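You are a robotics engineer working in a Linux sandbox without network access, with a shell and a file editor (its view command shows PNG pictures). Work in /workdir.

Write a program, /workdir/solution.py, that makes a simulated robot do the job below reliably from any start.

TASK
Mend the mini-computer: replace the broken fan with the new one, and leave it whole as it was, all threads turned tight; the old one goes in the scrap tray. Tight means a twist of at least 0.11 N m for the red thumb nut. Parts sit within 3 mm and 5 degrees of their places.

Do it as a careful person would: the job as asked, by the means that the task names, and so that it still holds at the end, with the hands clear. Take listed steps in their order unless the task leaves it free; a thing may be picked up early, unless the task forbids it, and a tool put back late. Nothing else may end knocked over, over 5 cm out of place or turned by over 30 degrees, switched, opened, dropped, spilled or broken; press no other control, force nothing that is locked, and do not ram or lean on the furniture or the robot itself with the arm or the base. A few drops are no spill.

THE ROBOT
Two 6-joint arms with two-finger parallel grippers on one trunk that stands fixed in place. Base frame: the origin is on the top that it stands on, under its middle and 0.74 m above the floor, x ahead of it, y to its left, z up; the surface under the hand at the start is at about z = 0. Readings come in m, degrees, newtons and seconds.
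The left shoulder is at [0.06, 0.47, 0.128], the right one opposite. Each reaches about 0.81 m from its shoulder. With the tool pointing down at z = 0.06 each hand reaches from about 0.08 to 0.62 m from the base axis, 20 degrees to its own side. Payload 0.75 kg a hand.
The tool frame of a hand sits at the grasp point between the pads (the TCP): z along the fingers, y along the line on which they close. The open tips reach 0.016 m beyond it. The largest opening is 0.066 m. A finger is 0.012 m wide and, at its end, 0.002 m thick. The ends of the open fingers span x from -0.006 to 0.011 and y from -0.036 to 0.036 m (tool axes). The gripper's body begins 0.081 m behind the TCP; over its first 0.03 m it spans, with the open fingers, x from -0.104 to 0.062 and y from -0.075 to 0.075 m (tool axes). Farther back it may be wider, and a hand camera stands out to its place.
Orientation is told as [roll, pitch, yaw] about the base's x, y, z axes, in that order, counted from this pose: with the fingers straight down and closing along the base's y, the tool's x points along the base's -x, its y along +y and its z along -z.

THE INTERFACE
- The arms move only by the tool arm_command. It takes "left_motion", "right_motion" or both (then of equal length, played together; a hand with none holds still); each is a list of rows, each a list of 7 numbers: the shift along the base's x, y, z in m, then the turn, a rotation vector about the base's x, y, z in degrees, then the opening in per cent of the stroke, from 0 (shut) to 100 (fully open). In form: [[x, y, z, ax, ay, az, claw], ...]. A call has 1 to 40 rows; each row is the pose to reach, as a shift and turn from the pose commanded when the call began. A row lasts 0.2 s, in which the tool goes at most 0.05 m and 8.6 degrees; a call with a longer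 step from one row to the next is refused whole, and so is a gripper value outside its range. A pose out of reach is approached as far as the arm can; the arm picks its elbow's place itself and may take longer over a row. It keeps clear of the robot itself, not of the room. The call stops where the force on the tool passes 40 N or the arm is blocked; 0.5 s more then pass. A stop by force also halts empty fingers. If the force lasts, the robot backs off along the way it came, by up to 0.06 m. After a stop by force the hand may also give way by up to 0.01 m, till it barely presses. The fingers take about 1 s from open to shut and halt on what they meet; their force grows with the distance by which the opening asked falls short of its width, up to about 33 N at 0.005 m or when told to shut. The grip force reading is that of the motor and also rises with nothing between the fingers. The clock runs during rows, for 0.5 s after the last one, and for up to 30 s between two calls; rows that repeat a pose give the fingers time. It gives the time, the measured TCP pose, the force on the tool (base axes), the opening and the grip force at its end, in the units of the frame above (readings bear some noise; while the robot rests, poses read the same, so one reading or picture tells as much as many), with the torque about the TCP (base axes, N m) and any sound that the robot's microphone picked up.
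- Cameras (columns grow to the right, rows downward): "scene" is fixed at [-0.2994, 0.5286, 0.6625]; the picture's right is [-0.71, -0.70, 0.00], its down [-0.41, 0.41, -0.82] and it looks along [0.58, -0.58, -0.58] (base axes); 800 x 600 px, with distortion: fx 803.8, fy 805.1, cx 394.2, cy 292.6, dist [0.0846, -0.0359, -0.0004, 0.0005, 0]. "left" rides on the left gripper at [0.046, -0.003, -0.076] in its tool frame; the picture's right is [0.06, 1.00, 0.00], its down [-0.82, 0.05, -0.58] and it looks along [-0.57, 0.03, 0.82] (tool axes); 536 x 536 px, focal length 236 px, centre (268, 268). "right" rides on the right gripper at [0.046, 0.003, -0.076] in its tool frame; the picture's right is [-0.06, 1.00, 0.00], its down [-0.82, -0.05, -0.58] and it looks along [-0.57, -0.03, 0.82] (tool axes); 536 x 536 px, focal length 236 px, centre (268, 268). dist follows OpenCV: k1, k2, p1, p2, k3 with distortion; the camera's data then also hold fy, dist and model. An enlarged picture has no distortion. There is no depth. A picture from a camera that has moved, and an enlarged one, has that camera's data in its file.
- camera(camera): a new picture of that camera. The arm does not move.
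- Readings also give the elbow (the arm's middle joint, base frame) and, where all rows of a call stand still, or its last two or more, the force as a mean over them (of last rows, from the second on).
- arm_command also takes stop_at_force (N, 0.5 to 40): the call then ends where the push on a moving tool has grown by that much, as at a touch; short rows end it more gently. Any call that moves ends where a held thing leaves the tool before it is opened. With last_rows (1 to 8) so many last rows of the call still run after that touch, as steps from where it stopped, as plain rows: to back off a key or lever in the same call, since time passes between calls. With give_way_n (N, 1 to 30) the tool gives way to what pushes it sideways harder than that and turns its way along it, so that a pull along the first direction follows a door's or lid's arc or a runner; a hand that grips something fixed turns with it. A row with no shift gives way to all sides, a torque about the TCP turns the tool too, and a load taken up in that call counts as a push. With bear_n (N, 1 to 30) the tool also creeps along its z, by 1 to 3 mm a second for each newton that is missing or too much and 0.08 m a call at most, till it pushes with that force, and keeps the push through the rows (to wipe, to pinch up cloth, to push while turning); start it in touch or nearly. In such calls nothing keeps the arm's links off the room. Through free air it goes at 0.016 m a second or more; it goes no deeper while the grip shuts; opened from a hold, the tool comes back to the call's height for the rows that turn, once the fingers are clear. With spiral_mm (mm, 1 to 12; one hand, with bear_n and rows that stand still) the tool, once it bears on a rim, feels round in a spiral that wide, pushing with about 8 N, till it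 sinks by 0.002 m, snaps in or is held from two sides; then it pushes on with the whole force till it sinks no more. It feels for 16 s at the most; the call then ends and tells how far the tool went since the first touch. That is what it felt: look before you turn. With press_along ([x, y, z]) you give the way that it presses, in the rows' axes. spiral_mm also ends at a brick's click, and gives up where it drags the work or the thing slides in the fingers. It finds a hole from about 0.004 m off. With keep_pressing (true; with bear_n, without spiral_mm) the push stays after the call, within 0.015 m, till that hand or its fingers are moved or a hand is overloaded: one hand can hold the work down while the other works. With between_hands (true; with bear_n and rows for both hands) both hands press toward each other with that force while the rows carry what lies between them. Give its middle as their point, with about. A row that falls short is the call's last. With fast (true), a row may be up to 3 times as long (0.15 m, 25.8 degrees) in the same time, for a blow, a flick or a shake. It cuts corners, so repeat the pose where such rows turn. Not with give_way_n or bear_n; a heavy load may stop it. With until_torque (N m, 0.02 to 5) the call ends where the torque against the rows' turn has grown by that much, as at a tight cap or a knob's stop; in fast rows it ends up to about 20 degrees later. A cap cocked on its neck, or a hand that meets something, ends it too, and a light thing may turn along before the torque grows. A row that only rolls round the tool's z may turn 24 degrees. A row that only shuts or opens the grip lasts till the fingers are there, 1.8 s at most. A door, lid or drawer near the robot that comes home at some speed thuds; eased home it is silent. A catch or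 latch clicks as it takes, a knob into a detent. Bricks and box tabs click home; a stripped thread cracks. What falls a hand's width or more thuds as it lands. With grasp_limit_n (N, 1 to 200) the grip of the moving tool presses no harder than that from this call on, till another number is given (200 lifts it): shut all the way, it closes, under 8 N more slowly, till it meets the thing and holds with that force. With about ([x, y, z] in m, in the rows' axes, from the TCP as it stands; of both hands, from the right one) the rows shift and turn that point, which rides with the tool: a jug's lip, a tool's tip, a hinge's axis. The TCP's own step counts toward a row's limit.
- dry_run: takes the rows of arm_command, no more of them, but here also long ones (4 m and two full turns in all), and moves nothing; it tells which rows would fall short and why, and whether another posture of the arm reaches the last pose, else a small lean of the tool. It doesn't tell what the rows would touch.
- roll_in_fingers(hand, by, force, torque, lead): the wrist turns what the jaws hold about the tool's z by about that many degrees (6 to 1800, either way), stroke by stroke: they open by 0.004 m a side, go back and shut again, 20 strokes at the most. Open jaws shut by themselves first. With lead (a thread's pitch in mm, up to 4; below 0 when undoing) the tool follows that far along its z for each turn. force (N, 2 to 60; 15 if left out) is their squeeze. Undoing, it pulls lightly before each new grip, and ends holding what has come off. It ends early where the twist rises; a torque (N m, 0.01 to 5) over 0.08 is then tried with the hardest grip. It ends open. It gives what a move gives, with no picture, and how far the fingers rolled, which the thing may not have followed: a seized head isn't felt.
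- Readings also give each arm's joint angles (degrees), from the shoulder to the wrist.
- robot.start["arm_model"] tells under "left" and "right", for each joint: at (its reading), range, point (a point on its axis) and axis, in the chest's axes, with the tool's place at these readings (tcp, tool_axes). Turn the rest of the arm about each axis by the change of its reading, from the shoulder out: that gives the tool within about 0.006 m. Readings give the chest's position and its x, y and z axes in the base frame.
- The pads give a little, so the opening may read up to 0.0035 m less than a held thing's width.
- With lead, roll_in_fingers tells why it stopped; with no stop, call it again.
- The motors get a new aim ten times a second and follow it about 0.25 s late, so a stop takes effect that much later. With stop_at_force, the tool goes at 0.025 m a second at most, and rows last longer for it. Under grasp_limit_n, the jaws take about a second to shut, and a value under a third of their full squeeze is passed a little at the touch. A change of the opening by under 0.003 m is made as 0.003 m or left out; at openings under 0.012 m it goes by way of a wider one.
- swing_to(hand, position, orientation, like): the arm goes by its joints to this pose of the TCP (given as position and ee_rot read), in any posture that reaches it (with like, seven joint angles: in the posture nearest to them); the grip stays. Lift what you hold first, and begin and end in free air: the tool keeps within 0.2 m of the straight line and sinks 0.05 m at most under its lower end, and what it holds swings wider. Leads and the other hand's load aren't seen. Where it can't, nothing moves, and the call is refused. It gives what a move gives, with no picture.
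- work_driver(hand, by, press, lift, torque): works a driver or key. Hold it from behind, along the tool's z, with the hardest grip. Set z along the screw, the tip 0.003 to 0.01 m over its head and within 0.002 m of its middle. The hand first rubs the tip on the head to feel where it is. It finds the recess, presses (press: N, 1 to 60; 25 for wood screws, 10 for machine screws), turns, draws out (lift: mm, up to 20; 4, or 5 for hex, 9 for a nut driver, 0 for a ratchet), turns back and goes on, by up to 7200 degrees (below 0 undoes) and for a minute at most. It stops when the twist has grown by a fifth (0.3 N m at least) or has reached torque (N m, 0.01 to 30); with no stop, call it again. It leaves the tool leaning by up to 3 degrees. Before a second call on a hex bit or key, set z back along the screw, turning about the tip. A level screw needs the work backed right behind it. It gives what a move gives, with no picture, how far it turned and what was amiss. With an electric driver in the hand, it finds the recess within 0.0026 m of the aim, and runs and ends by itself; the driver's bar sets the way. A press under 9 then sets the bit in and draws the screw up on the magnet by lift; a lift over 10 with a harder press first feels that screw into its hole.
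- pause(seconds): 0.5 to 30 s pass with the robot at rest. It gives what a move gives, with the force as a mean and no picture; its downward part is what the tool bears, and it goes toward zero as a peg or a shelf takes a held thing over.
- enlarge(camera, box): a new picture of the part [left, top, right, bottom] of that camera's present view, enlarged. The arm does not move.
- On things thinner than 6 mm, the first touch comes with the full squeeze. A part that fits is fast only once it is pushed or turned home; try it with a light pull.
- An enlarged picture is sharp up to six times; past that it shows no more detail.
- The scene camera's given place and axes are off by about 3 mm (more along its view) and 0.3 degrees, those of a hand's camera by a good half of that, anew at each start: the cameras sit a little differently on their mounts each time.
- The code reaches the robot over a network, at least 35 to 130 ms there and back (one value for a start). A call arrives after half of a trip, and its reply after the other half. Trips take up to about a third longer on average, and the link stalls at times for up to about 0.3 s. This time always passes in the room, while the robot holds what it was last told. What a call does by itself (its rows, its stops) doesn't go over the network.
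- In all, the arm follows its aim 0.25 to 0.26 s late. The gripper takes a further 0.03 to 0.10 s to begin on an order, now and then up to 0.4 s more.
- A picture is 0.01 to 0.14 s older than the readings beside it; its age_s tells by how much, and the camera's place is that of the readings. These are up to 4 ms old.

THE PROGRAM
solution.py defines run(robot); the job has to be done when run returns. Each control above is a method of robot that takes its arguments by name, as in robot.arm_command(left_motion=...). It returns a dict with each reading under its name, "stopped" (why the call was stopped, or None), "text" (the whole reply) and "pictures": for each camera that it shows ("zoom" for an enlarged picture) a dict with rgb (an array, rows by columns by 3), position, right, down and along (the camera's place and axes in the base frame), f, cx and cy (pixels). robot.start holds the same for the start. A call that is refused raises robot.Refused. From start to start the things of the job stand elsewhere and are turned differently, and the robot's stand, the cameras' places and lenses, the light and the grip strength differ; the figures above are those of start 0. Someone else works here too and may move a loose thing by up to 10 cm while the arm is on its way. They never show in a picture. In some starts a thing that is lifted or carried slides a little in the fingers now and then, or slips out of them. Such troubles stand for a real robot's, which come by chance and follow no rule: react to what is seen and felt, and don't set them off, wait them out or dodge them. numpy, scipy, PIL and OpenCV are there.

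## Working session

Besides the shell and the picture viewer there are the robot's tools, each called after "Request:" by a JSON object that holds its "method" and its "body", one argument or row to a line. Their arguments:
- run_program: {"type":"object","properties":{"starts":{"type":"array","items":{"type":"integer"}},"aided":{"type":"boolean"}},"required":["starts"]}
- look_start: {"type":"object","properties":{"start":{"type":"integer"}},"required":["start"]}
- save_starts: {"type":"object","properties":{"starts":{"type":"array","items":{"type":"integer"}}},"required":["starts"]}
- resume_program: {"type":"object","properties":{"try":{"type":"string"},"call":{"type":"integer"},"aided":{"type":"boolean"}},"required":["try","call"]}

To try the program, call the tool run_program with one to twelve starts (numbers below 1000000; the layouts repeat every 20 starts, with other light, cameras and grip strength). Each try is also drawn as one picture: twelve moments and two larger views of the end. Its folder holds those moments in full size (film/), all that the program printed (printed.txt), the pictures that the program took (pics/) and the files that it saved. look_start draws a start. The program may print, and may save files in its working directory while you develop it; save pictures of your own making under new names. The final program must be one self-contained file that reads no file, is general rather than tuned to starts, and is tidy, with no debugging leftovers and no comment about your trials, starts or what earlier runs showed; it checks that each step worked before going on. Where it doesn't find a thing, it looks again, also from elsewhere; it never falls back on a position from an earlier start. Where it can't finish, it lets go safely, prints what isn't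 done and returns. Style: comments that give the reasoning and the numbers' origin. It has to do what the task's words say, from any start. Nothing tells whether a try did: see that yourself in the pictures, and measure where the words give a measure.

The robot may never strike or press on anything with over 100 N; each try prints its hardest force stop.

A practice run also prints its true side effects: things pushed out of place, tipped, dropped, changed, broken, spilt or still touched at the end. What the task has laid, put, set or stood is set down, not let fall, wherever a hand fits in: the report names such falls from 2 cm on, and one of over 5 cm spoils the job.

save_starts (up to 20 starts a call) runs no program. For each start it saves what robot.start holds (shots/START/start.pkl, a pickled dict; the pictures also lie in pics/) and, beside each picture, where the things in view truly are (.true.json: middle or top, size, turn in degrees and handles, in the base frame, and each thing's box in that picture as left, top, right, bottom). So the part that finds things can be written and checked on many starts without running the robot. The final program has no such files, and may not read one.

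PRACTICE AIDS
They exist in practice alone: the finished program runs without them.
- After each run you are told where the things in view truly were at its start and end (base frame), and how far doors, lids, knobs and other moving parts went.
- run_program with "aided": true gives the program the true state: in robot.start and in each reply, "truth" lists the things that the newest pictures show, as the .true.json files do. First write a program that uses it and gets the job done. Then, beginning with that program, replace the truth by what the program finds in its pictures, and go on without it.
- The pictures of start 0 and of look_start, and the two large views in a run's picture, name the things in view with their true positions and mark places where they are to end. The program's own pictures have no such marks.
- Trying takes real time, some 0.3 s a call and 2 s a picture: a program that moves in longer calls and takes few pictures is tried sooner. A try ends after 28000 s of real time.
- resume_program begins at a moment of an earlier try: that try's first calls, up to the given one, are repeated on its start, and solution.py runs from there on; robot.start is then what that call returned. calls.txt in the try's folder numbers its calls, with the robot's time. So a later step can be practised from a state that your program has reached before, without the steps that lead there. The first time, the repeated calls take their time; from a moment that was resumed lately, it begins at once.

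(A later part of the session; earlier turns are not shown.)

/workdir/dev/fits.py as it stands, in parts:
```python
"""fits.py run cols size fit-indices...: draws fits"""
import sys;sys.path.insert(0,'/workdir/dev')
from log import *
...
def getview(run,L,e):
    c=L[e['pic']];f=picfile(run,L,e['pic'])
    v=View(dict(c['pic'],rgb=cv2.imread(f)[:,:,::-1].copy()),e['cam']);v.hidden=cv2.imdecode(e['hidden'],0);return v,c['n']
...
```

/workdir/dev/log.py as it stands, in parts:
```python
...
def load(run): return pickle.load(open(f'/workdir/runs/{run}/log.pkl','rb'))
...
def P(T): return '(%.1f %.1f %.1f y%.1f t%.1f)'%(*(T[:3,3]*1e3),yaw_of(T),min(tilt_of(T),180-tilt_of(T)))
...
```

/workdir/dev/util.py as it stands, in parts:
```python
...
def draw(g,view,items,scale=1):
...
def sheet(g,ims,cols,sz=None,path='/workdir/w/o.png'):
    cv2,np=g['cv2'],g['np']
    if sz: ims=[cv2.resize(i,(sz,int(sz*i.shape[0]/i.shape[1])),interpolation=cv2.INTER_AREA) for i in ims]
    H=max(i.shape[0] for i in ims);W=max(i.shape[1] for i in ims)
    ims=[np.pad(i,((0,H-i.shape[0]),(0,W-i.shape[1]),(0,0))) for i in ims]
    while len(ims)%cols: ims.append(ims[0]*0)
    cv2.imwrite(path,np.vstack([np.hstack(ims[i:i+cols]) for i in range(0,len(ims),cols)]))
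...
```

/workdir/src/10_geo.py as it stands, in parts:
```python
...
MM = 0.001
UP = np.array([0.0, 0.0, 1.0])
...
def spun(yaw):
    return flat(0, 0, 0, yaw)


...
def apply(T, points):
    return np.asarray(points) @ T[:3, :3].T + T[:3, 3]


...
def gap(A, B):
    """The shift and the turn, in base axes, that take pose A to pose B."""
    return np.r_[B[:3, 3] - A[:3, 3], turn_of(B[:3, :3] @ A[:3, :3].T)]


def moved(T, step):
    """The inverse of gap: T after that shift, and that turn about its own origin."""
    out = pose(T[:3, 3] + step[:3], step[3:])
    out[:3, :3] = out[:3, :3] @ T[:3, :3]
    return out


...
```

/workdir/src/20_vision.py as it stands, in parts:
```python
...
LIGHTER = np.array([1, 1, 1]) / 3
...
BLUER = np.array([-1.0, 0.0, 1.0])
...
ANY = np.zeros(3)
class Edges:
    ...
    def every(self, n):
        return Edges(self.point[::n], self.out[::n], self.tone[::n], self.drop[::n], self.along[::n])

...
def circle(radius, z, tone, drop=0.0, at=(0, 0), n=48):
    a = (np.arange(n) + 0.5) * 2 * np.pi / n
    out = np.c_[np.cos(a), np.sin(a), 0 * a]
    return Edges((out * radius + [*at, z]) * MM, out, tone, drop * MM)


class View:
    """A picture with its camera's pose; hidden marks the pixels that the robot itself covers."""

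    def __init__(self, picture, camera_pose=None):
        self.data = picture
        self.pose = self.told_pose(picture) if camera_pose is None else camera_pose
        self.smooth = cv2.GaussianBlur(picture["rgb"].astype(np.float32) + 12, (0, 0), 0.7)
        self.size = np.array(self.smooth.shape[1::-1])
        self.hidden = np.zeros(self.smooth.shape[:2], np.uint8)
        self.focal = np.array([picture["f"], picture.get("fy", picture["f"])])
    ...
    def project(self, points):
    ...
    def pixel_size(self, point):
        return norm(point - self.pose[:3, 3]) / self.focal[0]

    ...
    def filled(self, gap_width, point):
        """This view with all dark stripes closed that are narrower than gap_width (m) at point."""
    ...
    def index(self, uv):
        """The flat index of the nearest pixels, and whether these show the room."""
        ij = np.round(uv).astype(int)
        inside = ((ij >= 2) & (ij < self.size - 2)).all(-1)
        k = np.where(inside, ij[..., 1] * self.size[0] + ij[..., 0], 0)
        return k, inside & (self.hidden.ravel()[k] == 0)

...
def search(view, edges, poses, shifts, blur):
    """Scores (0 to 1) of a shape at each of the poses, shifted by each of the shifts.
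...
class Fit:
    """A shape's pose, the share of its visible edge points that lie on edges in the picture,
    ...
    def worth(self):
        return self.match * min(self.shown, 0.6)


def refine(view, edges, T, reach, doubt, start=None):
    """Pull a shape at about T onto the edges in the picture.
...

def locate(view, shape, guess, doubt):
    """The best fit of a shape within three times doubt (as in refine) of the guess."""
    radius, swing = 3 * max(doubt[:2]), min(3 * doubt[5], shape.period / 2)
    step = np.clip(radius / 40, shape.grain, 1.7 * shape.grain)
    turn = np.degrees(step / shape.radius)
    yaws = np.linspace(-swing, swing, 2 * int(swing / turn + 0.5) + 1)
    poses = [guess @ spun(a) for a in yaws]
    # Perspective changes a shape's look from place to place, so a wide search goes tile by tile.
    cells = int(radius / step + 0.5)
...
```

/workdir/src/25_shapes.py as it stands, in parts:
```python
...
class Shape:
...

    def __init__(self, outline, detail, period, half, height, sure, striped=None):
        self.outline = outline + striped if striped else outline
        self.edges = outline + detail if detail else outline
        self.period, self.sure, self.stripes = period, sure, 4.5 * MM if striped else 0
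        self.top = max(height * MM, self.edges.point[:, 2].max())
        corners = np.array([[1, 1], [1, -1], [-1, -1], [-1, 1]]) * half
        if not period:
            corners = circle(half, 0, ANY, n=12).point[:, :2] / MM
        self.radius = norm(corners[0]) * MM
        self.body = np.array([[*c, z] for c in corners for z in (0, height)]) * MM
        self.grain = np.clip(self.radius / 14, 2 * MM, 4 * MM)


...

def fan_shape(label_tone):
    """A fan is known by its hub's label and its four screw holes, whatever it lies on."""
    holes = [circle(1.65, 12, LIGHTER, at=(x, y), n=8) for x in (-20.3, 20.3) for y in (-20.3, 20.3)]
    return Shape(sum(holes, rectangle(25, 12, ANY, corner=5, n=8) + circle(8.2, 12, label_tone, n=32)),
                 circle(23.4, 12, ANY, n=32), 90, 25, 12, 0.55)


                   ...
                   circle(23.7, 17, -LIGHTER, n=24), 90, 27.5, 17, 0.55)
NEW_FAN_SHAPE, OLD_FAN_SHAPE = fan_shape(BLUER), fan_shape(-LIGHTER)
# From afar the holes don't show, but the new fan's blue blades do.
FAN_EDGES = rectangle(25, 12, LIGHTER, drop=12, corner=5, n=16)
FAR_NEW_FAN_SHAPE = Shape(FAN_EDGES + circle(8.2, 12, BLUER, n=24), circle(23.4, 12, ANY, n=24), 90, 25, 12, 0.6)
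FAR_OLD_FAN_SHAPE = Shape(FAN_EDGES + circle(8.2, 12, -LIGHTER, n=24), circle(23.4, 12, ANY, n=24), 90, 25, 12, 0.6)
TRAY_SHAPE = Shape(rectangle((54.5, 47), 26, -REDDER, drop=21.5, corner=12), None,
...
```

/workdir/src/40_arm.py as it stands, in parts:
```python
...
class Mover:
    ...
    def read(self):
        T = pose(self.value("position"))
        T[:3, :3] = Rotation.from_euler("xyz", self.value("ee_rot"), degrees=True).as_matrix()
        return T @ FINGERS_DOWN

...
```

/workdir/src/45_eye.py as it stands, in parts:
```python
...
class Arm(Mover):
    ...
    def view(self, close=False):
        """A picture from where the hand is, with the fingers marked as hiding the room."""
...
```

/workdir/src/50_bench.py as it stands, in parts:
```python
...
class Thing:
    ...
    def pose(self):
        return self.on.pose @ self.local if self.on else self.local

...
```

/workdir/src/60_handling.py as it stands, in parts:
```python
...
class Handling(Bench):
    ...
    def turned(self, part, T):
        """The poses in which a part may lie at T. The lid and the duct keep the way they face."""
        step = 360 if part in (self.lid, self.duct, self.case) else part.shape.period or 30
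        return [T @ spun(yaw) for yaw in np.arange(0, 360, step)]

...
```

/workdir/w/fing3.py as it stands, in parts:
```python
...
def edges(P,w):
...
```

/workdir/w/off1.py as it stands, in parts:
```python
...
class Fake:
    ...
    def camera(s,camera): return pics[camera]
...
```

```bash
cd /workdir && cp -r src w/src_022 && python3 - <<'E'
p='src/20_vision.py';s=open(p).read()
a=s.index("def locate(view, shape, guess, doubt):")
s=s[:a]+'''def fit_shape(view, shape, T, reach, doubt, start=None):
    """refine with all of a shape's edges. The two fans differ mainly in the colour of their blades."""
    fit = refine(view, shape.edges, T, reach, doubt, start)
    if shape.blue is not None:
        k, seen = view.index(view.project(apply(fit.pose, BLADES)))
        red, _, blue = view.smooth.reshape(-1, 3)[k[seen]].T
        if seen.any() and (np.median((blue - red) / (blue + red)) > 0.16) != shape.blue:
            fit.match /= 2
    return fit


def sweep(view, shape, poses, radius, step, each):
    """The best places for a shape's outline in any of the poses, shifted by up to radius.

    Perspective changes its look from place to place, so a wide search goes tile by tile; each
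    tile gives so many places. They come as (score, pose), the best first."""
    cells = int(radius / step + 0.5)
    grid = np.mgrid[-cells:cells + 1, -cells:cells + 1, 0:1].reshape(3, -1).T
    grid = grid[norm(grid, axis=1) <= cells + 0.5]
    grid = grid[view.index(view.project(poses[0][:3, 3] + grid * step))[1] | (cells < 20)]
    tiles, axes, found = np.round(grid / 21), np.array(poses)[:, :3, :3], []
    for tile in np.unique(tiles, axis=0):
        shifts = grid[(tiles == tile).all(1)] * step
        scores = search(view, shape.outline.every(2), poses, shifts, 0.7 * step)
        for _ in range(each):
            i, j = np.unravel_index(scores.argmax(), scores.shape)
            found.append((scores[i, j], pose(shifts[j]) @ poses[i]))
            alike = (axes * axes[i]).sum((1, 2)) > 1 + 2 * np.cos(np.radians(30))
            scores[np.ix_(alike, norm(shifts - shifts[j], axis=1) < 2.5 * step)] = -1
    return sorted(found, key=lambda f: -f[0])


def locate(view, shape, guess, doubt):
    """The best fit of a shape within three times doubt (as in refine) of the guess."""
    radius, swing = 3 * max(doubt[:2]), min(3 * doubt[5], shape.period / 2)
    step = np.clip(radius / 40, shape.grain, 1.7 * shape.grain)
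    yaws = np.linspace(-swing, swing, 2 * int(swing / np.degrees(step / shape.radius) + 0.5) + 1)
    coarse = view.filled(shape.stripes, guess[:3, 3])
    found = sweep(coarse, shape, [guess @ spun(a) for a in yaws], radius, step, 2)
    fits = [fit_shape(view, shape, guess, 0.6 * MM, doubt)] if radius < 0.03 else []
    for score, T in found[:6]:
        for reach in (1.5 * step + doubt[2], 0.7 * step) * int(score > 0.7 * found[0][0]):
            rough = refine(coarse, shape.outline, T, reach, doubt)
            fits.append(fit_shape(view, shape, rough.pose, 0.6 * MM, doubt, T))
    best = max(fits or [Fit(guess, 0.0, 0.0, np.eye(6))], key=Fit.worth)
    # A fit may have caught only some of its edges. Its neighbours are tried: nearer or farther,
    # aside, tilted and turned.
    sight = best.pose[:3, 3] - view.pose[:3, 3]
    hops = np.diag(np.minimum(1.5 * np.array(doubt), [1.5 * MM, 1.5 * MM, 3 * MM, 3, 3, 4]))
    hops[2, :2] = sight[:2] / sight[2] * hops[2, 2]
    for _ in range(3):
        if best.match > 0.9 or best.match < 0.15:
            break
        start = moved(best.pose, np.r_[0, 0, gap(best.pose, guess)[2:5], 0])
        hop = max((fit_shape(view, shape, moved(best.pose, h), 1.5 * MM, doubt, start)
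                   for h in (*hops, *-hops)), key=Fit.worth)
        if hop.worth() < 1.03 * best.worth():
            break
        best = hop
    return best


def locate_askew(view, shape, point, radius):
    """The best fit of a shape that lies at any slant within radius of point, with its face
    toward the camera."""
    sight = view.pose[:3, 3] - point
    facing = pose(point, np.cross(UP, sight) * np.degrees(np.arccos(sight[2] / norm(sight))) / norm(sight[:2]))
    # From each pose to the next, the outline changes by about a tenth of its radius.
    step = max(shape.radius / 10, 2 * MM)
    slants = [spun(way) @ pose(turn=(slant, 0, 0)) @ spun(-way)
              for slant, n in ((0, 1), (22, 6), (38, 10), (51, 14), (62, 16)) for way in np.arange(n) * 360 / n]
    poses = [facing @ pose((0, 0, nearer * norm(sight))) @ slant @ spun(yaw) @ pose((0, 0, -shape.top))
             for nearer in (0, -0.1, 0.1) for slant in slants for yaw in np.arange(0, shape.period or 1, 10)]
    coarse, doubt = view.filled(shape.stripes, point), [step, step, 0.015, 10, 10, 8]
    fits = []
    for _, T in sweep(coarse, shape, poses, radius, step, 8)[:30]:
        for reach in (2 * step, step):
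            rough = refine(coarse, shape.outline, T, reach, doubt)
            fits.append(fit_shape(view, shape, rough.pose, 1.5 * MM, doubt))
    fits = sorted(fits, key=Fit.worth)[-4:]
    return max(fits + [locate(view, shape, fit.pose, [2 * MM, 2 * MM, 5 * MM, 4, 4, 3]) for fit in fits],
               key=Fit.worth)
'''
s=s.replace('''class View:
''','''# Points on a fan's blades.
BLADES = (circle(13, 8, ANY, n=24) + circle(18, 8, ANY, n=24)).point


class View:
''',1)
open(p,'w').write(s)
p='src/25_shapes.py';s=open(p).read()
s=s.replace('''def __init__(self, outline, detail, period, half, height, sure, striped=None):''','''def __init__(self, outline, detail, period, half, height, sure, striped=None, blue=None):''')
s=s.replace('''        self.top = max(''','''        self.blue = blue
        self.top = max(''')
s=s.replace('''def fan_shape(label_tone):''','''def fan_shape(label_tone, blue):''').replace("90, 25, 12, 0.55)","90, 25, 12, 0.55, blue=blue)")
s=s.replace("fan_shape(BLUER), fan_shape(-LIGHTER)","fan_shape(BLUER, True), fan_shape(-LIGHTER, False)")
s=s.replace("circle(8.2, 12, BLUER, n=24), circle(23.4, 12, ANY, n=24), 90, 25, 12, 0.6)","circle(8.2, 12, BLUER, n=24), circle(23.4, 12, ANY, n=24), 90, 25, 12, 0.6, blue=True)")
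s=s.replace("circle(8.2, 12, -LIGHTER, n=24), circle(23.4, 12, ANY, n=24), 90, 25, 12, 0.6)","circle(8.2, 12, -LIGHTER, n=24), circle(23.4, 12, ANY, n=24), 90, 25, 12, 0.6, blue=False)")
open(p,'w').write(s)
E
cat > w/blue.py <<'E'
import sys;sys.path.insert(0,'/workdir/dev')
from fits import *
out={}
for run in sorted(glob.glob('/workdir/runs/02[02]_*')):
    run=run.split('/')[-1];L=load(run);row={}
    for i,e in enumerate(L):
        if e['kind']=='fit' and 'FAN' in e['shape'] and e['match']>.5 and e['pic'] is not None:
            v,n=getview(run,L,e);k,seen=v.index(v.project(apply(e['pose'],BLADES)));r,_,b=v.smooth.reshape(-1,3)[k[seen]].T
            row.setdefault(e['shape'][:-10],[]).append(np.median((b-r)/(b+r)))
    print(run,{k:'%.2f..%.2f'%(min(x),max(x)) for k,x in row.items()})
E
python3 w/blue.py
cat > w/ask.py <<'E'
import sys,time;sys.path.insert(0,'/workdir/dev')
from fits import *
ims=[]
for run,i,sh,p in (('022_start13',678,'NEW_FAN',(260,-30,30)),('022_start13',688,'NEW_FAN',(260,-30,30)),('022_start2',691,'OLD_FAN',(260,-30,30)),('022_start2',701,'OLD_FAN',(270,-30,30)),('020_start0',509,'LID',(250,150,30)),('020_start0',-1,'LID',(250,150,30))):
    L=load(run)
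    if i<0: i=[k for k,e in enumerate(L) if e['kind']=='fit' and k>509][0]
    v,n=getview(run,L,L[i]);t=time.time();S=G[sh+'_SHAPE'];f=locate_askew(v,S,np.array(p)*1e-3,0.07);print(run,i,P(f.pose),np.round(apply(f.pose,[0,0,S.top/2])*1e3),'m%.2f s%.2f'%(f.match,f.shown),'%.0f s'%(time.time()-t))
    im=draw(G,v,[(S.edges,f.pose)],3);uv=v.project(f.pose[:3,3])*3;hh=int(max(0.08,S.radius*1.2)/v.pixel_size(f.pose[:3,3])*3)
    ims.append(cv2.resize(cv2.getRectSubPix(im,(2*hh,2*hh),tuple(map(float,uv))),(400,400),interpolation=cv2.INTER_AREA))
sheet(G,ims,3)
E
python3 w/ask.py
```

```text
020_start0 {'FAR_NEW': '0.34..0.34'}
020_start3 {'FAR_NEW': '0.43..0.43', 'OLD': '-0.31..-0.08', 'NEW': '0.38..0.44'}
020_start5 {'FAR_NEW': '0.30..0.30', 'OLD': '-0.29..-0.16', 'NEW': '0.37..0.42'}
020_start7 {'FAR_NEW': '0.44..0.44', 'OLD': '-0.15..-0.07', 'NEW': '0.41..0.46'}
022_start1 {'FAR_NEW': '0.43..0.43', 'OLD': '-0.21..-0.08', 'NEW': '0.47..0.52'}
022_start11 {'FAR_NEW': '0.44..0.44', 'OLD': '-0.33..-0.07', 'NEW': '0.40..0.46'}
022_start13 {'FAR_NEW': '0.22..0.40', 'OLD': '-0.36..-0.19', 'NEW': '0.39..0.43'}
022_start15 {'FAR_NEW': '0.46..0.46'}
022_start17 {'FAR_NEW': '0.41..0.41'}
022_start18 {'FAR_NEW': '0.42..0.42', 'OLD': '-0.34..-0.15', 'NEW': '0.40..0.43'}
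022_start19 {'FAR_NEW': '0.42..0.42', 'OLD': '-0.17..-0.08', 'NEW': '0.37..0.44'}
022_start2 {'FAR_NEW': '0.39..0.47', 'OLD': '-0.13..0.45', 'FAR_OLD': '0.46..0.46', 'NEW': '0.39..0.45'}
022_start4 {'FAR_NEW': '0.32..0.32', 'OLD': '-0.22..-0.17', 'NEW': '0.35..0.41'}
022_start6 {'FAR_NEW': '0.37..0.37', 'OLD': '-0.16..-0.06', 'NEW': '0.37..0.46'}
022_start8 {'FAR_NEW': '0.33..0.39', 'OLD': '-0.16..0.44', 'FAR_OLD': '0.39..0.39', 'NEW': '0.38..0.46'}
022_start9 {'FAR_NEW': '0.36..0.36', 'OLD': '-0.19..-0.08', 'NEW': '0.36..0.44'}
022_start13 678 (292.0 -17.1 -51.6 y7.5 t28.8) [290. -19. -46.] m0.65 s1.00 28 s
022_start13 688 (238.6 3.9 53.0 y56.0 t86.4) [237.  10.  53.] m0.25 s0.88 16 s
022_start2 691 (264.6 -23.8 113.6 y82.3 t49.8) [260. -25. 118.] m0.57 s1.00 26 s
022_start2 701 (287.2 -15.8 22.8 y2.8 t24.4) [285. -16.  28.] m0.88 s1.00 18 s
020_start0 509 (228.2 115.6 41.3 y118.3 t8.6) [229. 116.  50.] m0.71 s1.00 14 s
020_start0 515 (224.6 115.9 46.3 y115.9 t9.4) [226. 116.  55.] m0.74 s0.75 13 s
```

View /workdir/w/o.png

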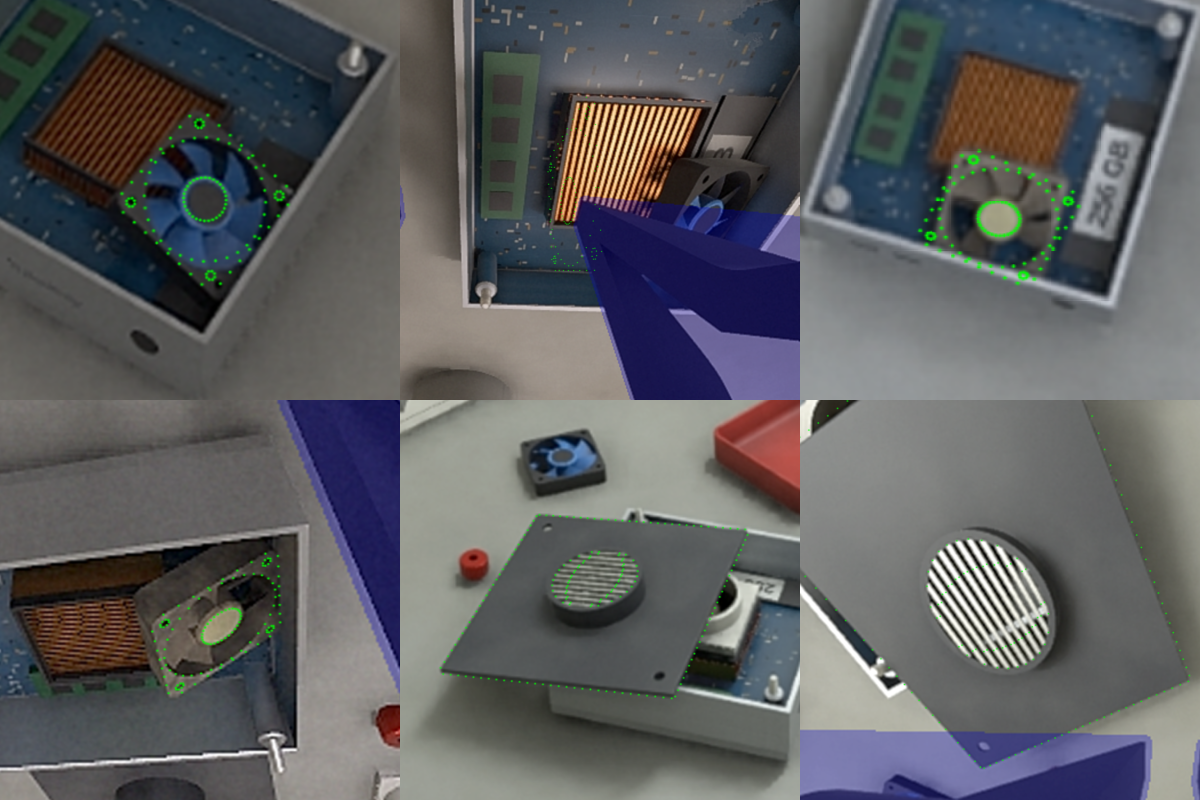

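```bash
cd /workdir && ls && ls src dev w && wc -l src/* && cat src/10_geo.py src/20_vision.py
```

```text
dev
pics
runs
shots
solution.py
src
start0
w
dev:
acc.py
base0.py
bench.py
build.py
exp_tight.py
fit0.py
fits.py
hook.py
kin0.py
lib0.py
log.py
mont.py
refit.py
util.py
x0.py

src:
10_geo.py
20_vision.py
25_shapes.py
30_kin.py
40_arm.py
45_eye.py
50_bench.py
60_handling.py
70_job.py

w:
a.png
a.py
a.txt
an14.py
an15.py
an15b.py
an16.py
ask.py
b.png
b.py
b.txt
blue.py
c.py
cal1.pkl
cal1.py
d.py
dim.py
e.py
f0.png
f1.png
f10.png
f11.png
f12.png
f13.png
f14.png
f15.png
f16.png
f17.png
f18.png
f19.png
f20.png
f21.png
f4.png
f5.png
f6.png
f7.png
f8.png
f9.png
fing.pkl
fing.py
fing2.py
fing3.py
fingP.pkl
fingP2.pkl
fr.py
fr2.py
fr3.py
fr4.py
low.py
m0.png
m1.png
map.py
nut.py
o.png
off1.py
reach.py
sc.py
sc2.py
sc3.py
slide.py
slips.py
src_022
t.py
tight.py
truth.pkl
v1.py
v2.py
v3.py
v4.py
v5.py
vt.py
x14.py
x15.py
x16.py
   84 src/10_geo.py
  288 src/20_vision.py
   90 src/25_shapes.py
   45 src/30_kin.py
  137 src/40_arm.py
  157 src/45_eye.py
  265 src/50_bench.py
  210 src/60_handling.py
  204 src/70_job.py
 1480 total
import copy

import cv2
import numpy as np
from numpy.linalg import inv, norm
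from scipy.spatial.transform import Rotation

MM = 0.001
UP = np.array([0.0, 0.0, 1.0])


# ---------------------------------------------------------------- poses (4 x 4; m and degrees)

def pose(position=(0, 0, 0), turn=(0, 0, 0)):
    """The pose with this position and this rotation vector."""
    T = np.eye(4)
    T[:3, :3] = Rotation.from_rotvec(np.array(turn, float), degrees=True).as_matrix()
    T[:3, 3] = position
    return T


def from_axes(axes, position):
    """The pose nearest to three rounded axes."""
    u, _, v = np.linalg.svd(np.array(axes, float).T)
    T = pose(position)
    T[:3, :3] = u @ v
    return T


def flat(x, y, z, yaw):
    return pose((x, y, z), (0, 0, yaw))


def spun(yaw):
    return flat(0, 0, 0, yaw)


def raised(T, dz):
    return pose((0, 0, dz)) @ T


def apply(T, points):
    return np.asarray(points) @ T[:3, :3].T + T[:3, 3]


def turn_of(R):
    return Rotation.from_matrix(R[:3, :3]).as_rotvec(degrees=True)


def gap(A, B):
    """The shift and the turn, in base axes, that take pose A to pose B."""
    return np.r_[B[:3, 3] - A[:3, 3], turn_of(B[:3, :3] @ A[:3, :3].T)]


def moved(T, step):
    """The inverse of gap: T after that shift, and that turn about its own origin."""
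    out = pose(T[:3, 3] + step[:3], step[3:])
    out[:3, :3] = out[:3, :3] @ T[:3, :3]
    return out


def yaw_of(T):
    return np.degrees(np.arctan2(T[1, 0] - T[0, 1], T[0, 0] + T[1, 1]))


def tilt_of(T):
    return np.degrees(np.arccos(np.clip(T[2, 2], -1, 1)))


def levelled(T, z):
    return flat(T[0, 3], T[1, 3], z, yaw_of(T))


def wrap(angle, period=360.0):
    return (angle + period / 2) % period - period / 2


def apart(A, B):
    return norm(A[:2, 3] - B[:2, 3])


# The tool's axes with the fingers straight down and no yaw.
FINGERS_DOWN = np.diag([-1.0, 1.0, -1.0, 1.0])


# ---------------------------------------------------------------- fitting shapes to pictures

# How red, green and blue change on crossing an edge outward. Changes are taken as shares of the
# local value, which makes them independent of the light and of the camera's colour cast.
LIGHTER = np.array([1, 1, 1]) / 3
REDDER = np.array([1.0, -0.5, -0.5])
BLUER = np.array([-1.0, 0.0, 1.0])
WARMER = np.array([1.0, 0.0, 0.0])
ANY = np.zeros(3)


class Edges:
    """Points along the edges of a shape, in its own frame.

    out points across the edge, tone says how the colour changes that way, and drop is the height
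    of the wall under the edge: where that wall faces the camera, its foot is the outline."""

    def __init__(self, point, out, tone, drop=0.0, along=None):
        self.point, self.out = np.array(point, float), np.array(out, float)
        self.tone = np.broadcast_to(tone, self.point.shape)
        self.drop = np.broadcast_to(drop, len(self.point))
        self.along = np.cross(UP, self.out) if along is None else np.array(along, float)

    def __add__(self, other):
        return Edges(*(np.concatenate([getattr(self, k), getattr(other, k)])
                       for k in ("point", "out", "tone", "drop", "along")))

    def every(self, n):
        return Edges(self.point[::n], self.out[::n], self.tone[::n], self.drop[::n], self.along[::n])

    def seen_from(self, eye):
        facing = ((eye - self.point) * self.out).sum(1) > 0
        return self.point - (facing * self.drop)[:, None] * UP


def rectangle(half, z, tone, drop=0.0, corner=1.5, n=30):
    """The four sides of a rectangle (mm), without its corners."""
    point, out = [], []
    for o in np.array([[1, 0, 0], [0, 1, 0], [-1, 0, 0], [0, -1, 0]]):
        reach, length = np.broadcast_to(half, 2)[::1 if o[0] else -1]
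        s = np.linspace(-1, 1, n)[:, None] * (length - corner)
        point += list(o * reach + s * np.cross(UP, o) + z * UP)
        out += [o] * n
    return Edges(np.array(point) * MM, out, tone, drop * MM)


def circle(radius, z, tone, drop=0.0, at=(0, 0), n=48):
    a = (np.arange(n) + 0.5) * 2 * np.pi / n
    out = np.c_[np.cos(a), np.sin(a), 0 * a]
    return Edges((out * radius + [*at, z]) * MM, out, tone, drop * MM)


# Points on a fan's blades.
BLADES = (circle(13, 8, ANY, n=24) + circle(18, 8, ANY, n=24)).point


class View:
    """A picture with its camera's pose; hidden marks the pixels that the robot itself covers."""

    def __init__(self, picture, camera_pose=None):
        self.data = picture
        self.pose = self.told_pose(picture) if camera_pose is None else camera_pose
        self.smooth = cv2.GaussianBlur(picture["rgb"].astype(np.float32) + 12, (0, 0), 0.7)
        self.size = np.array(self.smooth.shape[1::-1])
        self.hidden = np.zeros(self.smooth.shape[:2], np.uint8)
        self.focal = np.array([picture["f"], picture.get("fy", picture["f"])])
        self.centre = np.array([picture["cx"], picture["cy"]]) - 0.5
        self.blurred = {}

    @staticmethod
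    def told_pose(picture):
        return from_axes([picture[k] for k in ("right", "down", "along")], picture["position"])

    def project(self, points):
        p = (points - self.pose[:3, 3]) @ self.pose[:3, :3]
        x = p[..., :2] / np.maximum(p[..., 2:], 0.004)
        if self.data.get("dist") is not None:
            k1, k2 = self.data["dist"][:2]
            r2 = np.minimum((x ** 2).sum(-1, keepdims=True), 1.0)
            x = x * (1 + k1 * r2 + k2 * r2 ** 2)
        return x * self.focal + self.centre

    def pixel_size(self, point):
        return norm(point - self.pose[:3, 3]) / self.focal[0]

    def hide(self, points, margin=2):
        """Mark the convex body with these corners as covering what lies behind it."""
        hull = cv2.convexHull(np.round(self.project(points)).astype(np.int32))
        cv2.fillConvexPoly(self.hidden, hull, 1)
        cv2.polylines(self.hidden, [hull], True, 1, 2 * margin + 1)

    def filled(self, gap_width, point):
        """This view with all dark stripes closed that are narrower than gap_width (m) at point."""
        if not gap_width:
            return self
        view, size = copy.copy(self), 2 * int(gap_width / self.pixel_size(point) / 2) + 3
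        view.smooth = cv2.morphologyEx(self.smooth, cv2.MORPH_CLOSE,
                                       cv2.getStructuringElement(cv2.MORPH_ELLIPSE, (size, size)))
        view.blurred = {}
        return view

    def index(self, uv):
        """The flat index of the nearest pixels, and whether these show the room."""
        ij = np.round(uv).astype(int)
        inside = ((ij >= 2) & (ij < self.size - 2)).all(-1)
        k = np.where(inside, ij[..., 1] * self.size[0] + ij[..., 0], 0)
        return k, inside & (self.hidden.ravel()[k] == 0)

    def slopes(self, blur):
        """The colour steps to the right and downward, spread over about blur pixels. Gentle
        slopes, such as the rim of a shadow, are left out."""
        sigma = 1.4 ** round(np.log(np.clip(blur, 0.7, 25)) / np.log(1.4))
        if sigma not in self.blurred:
            du, dv = (cv2.Sobel(np.log(self.smooth), -1, *d) / 8 for d in ((1, 0), (0, 1)))
            steep = (du ** 2 + dv ** 2).mean(-1, keepdims=True)
            keep = steep / (steep + 0.015 ** 2) * (self.hidden[..., None] == 0)
            self.blurred[sigma] = [cv2.GaussianBlur(d * keep, (0, 0), sigma).reshape(-1, 3)
                                   * 2.5 * np.hypot(sigma, 1) for d in (du, dv)]
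        return self.blurred[sigma]

    def crossing(self, edges, T):
        """Where the edge points of a shape at T lie, with their directions across and along."""
        points = edges.seen_from(apply(inv(T), self.pose[:3, 3]))
        uv = self.project(apply(T, points))
        along = self.project(apply(T, points + 1e-4 * edges.along)) - uv
        along /= norm(along, axis=1, keepdims=True) + 1e-12
        across = along[:, ::-1] * [1, -1]
        outward = self.project(apply(T, points + 1e-4 * edges.out)) - uv
        return points, uv, across * np.sign((outward * across).sum(1))[:, None], along


def strength(change, tone):
    """How strongly these colour changes go the expected way."""
    return np.where(tone.any(-1), (change * tone).sum(-1), norm(change, axis=-1) / np.sqrt(3))


def search(view, edges, poses, shifts, blur):
    """Scores (0 to 1) of a shape at each of the poses, shifted by each of the shifts.

    blur (m) is how far off an edge may be and still count. What is hidden scores a little, so
    that a part half behind a finger is still found, but one wholly hidden is not."""
    middle = pose(shifts.mean(0))
    du, dv = view.slopes(blur / view.pixel_size((middle @ poses[0])[:3, 3]))
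    scores = []
    for T in poses:
        points, _, across, _ = view.crossing(edges, middle @ T)
        k, seen = view.index(view.project(apply(T, points) + shifts[:, None]))
        s = strength(du[k] * across[:, :1] + dv[k] * across[:, 1:], edges.tone)
        scores.append(np.where(seen, np.maximum(s / (abs(s) + 0.15), -0.3), 0.12).mean(1))
    return np.array(scores)


class Fit:
    """A shape's pose, the share of its visible edge points that lie on edges in the picture,
    the share that is visible, and the pose's covariance (shift and turn in base axes)."""

    def __init__(self, T, match, shown, spread):
        self.pose, self.match, self.shown, self.spread = T, match, shown, spread

    def worth(self):
        return self.match * min(self.shown, 0.6)


def refine(view, edges, T, reach, doubt, start=None):
    """Pull a shape at about T onto the edges in the picture.

    reach (m) is how far to look for them at first; doubt holds the six standard deviations of T
    (m, degrees), which keep what the picture can't tell where it was."""
    prior, start = np.diag(1 / np.square(doubt)), T if start is None else start
    unit = np.array([1e-5] * 3 + [1e-2] * 3)
    span = float(np.clip(reach / view.pixel_size(T[:3, 3]), 3, 40))
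    for span in [span * 0.55 ** i for i in range(8) if span * 0.55 ** i > 2.6] + [2.5, 2.0]:
        points, uv, across, along = view.crossing(edges, T)
        steps = np.arange(-np.ceil(span) - 1.5, np.ceil(span) + 1.6, 0.5)
        line = uv[:, None] + steps[:, None] * across[:, None]
        profile = np.mean([cv2.remap(view.smooth, (line + k * along[:, None]).astype(np.float32), None,
                                     cv2.INTER_LINEAR, borderMode=cv2.BORDER_REPLICATE)
                           for k in (-1.5, 0, 1.5)], axis=0)
        change = (profile[:, 4:] - profile[:, :-4]) / profile.mean(1, keepdims=True)
        s = strength(change, edges.tone[:, None])
        steps = steps[2:-2]
        peak = (s[:, 1:-1] >= s[:, :-2]) & (s[:, 1:-1] >= s[:, 2:]) & (s[:, 1:-1] > 0.04)
        rank = peak * np.sqrt(abs(s[:, 1:-1])) * np.exp(-0.5 * (steps[1:-1] / span) ** 2)
        row, i = np.arange(len(uv)), rank.argmax(1) + 1
        a, b, c = s[row, i - 1], s[row, i], s[row, i + 1]
        offset = steps[i] + 0.25 * (a - c) / np.minimum(a - 2 * b + c, -1e-6) * peak.any(1)
        found = uv + offset[:, None] * across
        seen = view.index(uv)[1]
        good = seen & view.index(found)[1] & peak.any(1)

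        def miss(T):
            return ((view.project(apply(T, points)) - found) * across).sum(1)

        for k in range(5):
            r = miss(T)
            J = np.array([miss(moved(T, d)) - r for d in np.diag(unit)]).T / unit
            scale = max(0.6, span * 0.6 ** (k + 1))
            w = good / (1 + (r / scale) ** 2) ** 2 / scale ** 2
            information = J.T @ (J * w[:, None]) + prior
            T = moved(T, -np.linalg.solve(information, J.T @ (w * r) + prior @ gap(start, T)))
    on_edge = good & (abs(miss(T)) < max(0.8, 0.25 * MM / view.pixel_size(T[:3, 3])))
    refine.last = on_edge, seen
    return Fit(T, on_edge.sum() / max(seen.sum(), 1), seen.mean(), inv(information))


def fit_shape(view, shape, T, reach, doubt, start=None):
    """refine with all of a shape's edges. The two fans differ mainly in the colour of their blades."""
    fit = refine(view, shape.edges, T, reach, doubt, start)
    if shape.blue is not None:
        k, seen = view.index(view.project(apply(fit.pose, BLADES)))
        red, _, blue = view.smooth.reshape(-1, 3)[k[seen]].T
        if seen.any() and (np.median((blue - red) / (blue + red)) > 0.16) != shape.blue:
            fit.match /= 2
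    return fit


def sweep(view, shape, poses, radius, step, each):
    """The best places for a shape's outline in any of the poses, shifted by up to radius.

    Perspective changes its look from place to place, so a wide search goes tile by tile; each
    tile gives so many places. They come as (score, pose), the best first."""
    cells = int(radius / step + 0.5)
    grid = np.mgrid[-cells:cells + 1, -cells:cells + 1, 0:1].reshape(3, -1).T
    grid = grid[norm(grid, axis=1) <= cells + 0.5]
    grid = grid[view.index(view.project(poses[0][:3, 3] + grid * step))[1] | (cells < 20)]
    tiles, axes, found = np.round(grid / 21), np.array(poses)[:, :3, :3], []
    for tile in np.unique(tiles, axis=0):
        shifts = grid[(tiles == tile).all(1)] * step
        scores = search(view, shape.outline.every(2), poses, shifts, 0.7 * step)
        for _ in range(each):
            i, j = np.unravel_index(scores.argmax(), scores.shape)
            found.append((scores[i, j], pose(shifts[j]) @ poses[i]))
            alike = (axes * axes[i]).sum((1, 2)) > 1 + 2 * np.cos(np.radians(30))
            scores[np.ix_(alike, norm(shifts - shifts[j], axis=1) < 2.5 * step)] = -1
    return sorted(found, key=lambda f: -f[0])


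def locate(view, shape, guess, doubt):
    """The best fit of a shape within three times doubt (as in refine) of the guess."""
    radius, swing = 3 * max(doubt[:2]), min(3 * doubt[5], shape.period / 2)
    step = np.clip(radius / 40, shape.grain, 1.7 * shape.grain)
    yaws = np.linspace(-swing, swing, 2 * int(swing / np.degrees(step / shape.radius) + 0.5) + 1)
    coarse = view.filled(shape.stripes, guess[:3, 3])
    found = sweep(coarse, shape, [guess @ spun(a) for a in yaws], radius, step, 2)
    fits = [fit_shape(view, shape, guess, 0.6 * MM, doubt)] if radius < 0.03 else []
    for score, T in found[:6]:
        for reach in (1.5 * step + doubt[2], 0.7 * step) * int(score > 0.7 * found[0][0]):
            rough = refine(coarse, shape.outline, T, reach, doubt)
            fits.append(fit_shape(view, shape, rough.pose, 0.6 * MM, doubt, T))
    best = max(fits or [Fit(guess, 0.0, 0.0, np.eye(6))], key=Fit.worth)
    # A fit may have caught only some of its edges. Its neighbours are tried: nearer or farther,
    # aside, tilted and turned.
    sight = best.pose[:3, 3] - view.pose[:3, 3]
    hops = np.diag(np.minimum(1.5 * np.array(doubt), [1.5 * MM, 1.5 * MM, 3 * MM, 3, 3, 4]))
    hops[2, :2] = sight[:2] / sight[2] * hops[2, 2]
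    for _ in range(3):
        if best.match > 0.9 or best.match < 0.15:
            break
        start = moved(best.pose, np.r_[0, 0, gap(best.pose, guess)[2:5], 0])
        hop = max((fit_shape(view, shape, moved(best.pose, h), 1.5 * MM, doubt, start)
                   for h in (*hops, *-hops)), key=Fit.worth)
        if hop.worth() < 1.03 * best.worth():
            break
        best = hop
    return best


def locate_askew(view, shape, point, radius):
    """The best fit of a shape that lies at any slant within radius of point, with its face
    toward the camera."""
    sight = view.pose[:3, 3] - point
    facing = pose(point, np.cross(UP, sight) * np.degrees(np.arccos(sight[2] / norm(sight))) / norm(sight[:2]))
    # From each pose to the next, the outline changes by about a tenth of its radius.
    step = max(shape.radius / 10, 2 * MM)
    slants = [spun(way) @ pose(turn=(slant, 0, 0)) @ spun(-way)
              for slant, n in ((0, 1), (22, 6), (38, 10), (51, 14), (62, 16)) for way in np.arange(n) * 360 / n]
    poses = [facing @ pose((0, 0, nearer * norm(sight))) @ slant @ spun(yaw) @ pose((0, 0, -shape.top))
             for nearer in (0, -0.1, 0.1) for slant in slants for yaw in np.arange(0, shape.period or 1, 10)]
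    coarse, doubt = view.filled(shape.stripes, point), [step, step, 0.015, 10, 10, 8]
    fits = []
    for _, T in sweep(coarse, shape, poses, radius, step, 8)[:30]:
        for reach in (2 * step, step):
            rough = refine(coarse, shape.outline, T, reach, doubt)
            fits.append(fit_shape(view, shape, rough.pose, 1.5 * MM, doubt))
    fits = sorted(fits, key=Fit.worth)[-4:]
    return max(fits + [locate(view, shape, fit.pose, [2 * MM, 2 * MM, 5 * MM, 4, 4, 3]) for fit in fits],
               key=Fit.worth)
```

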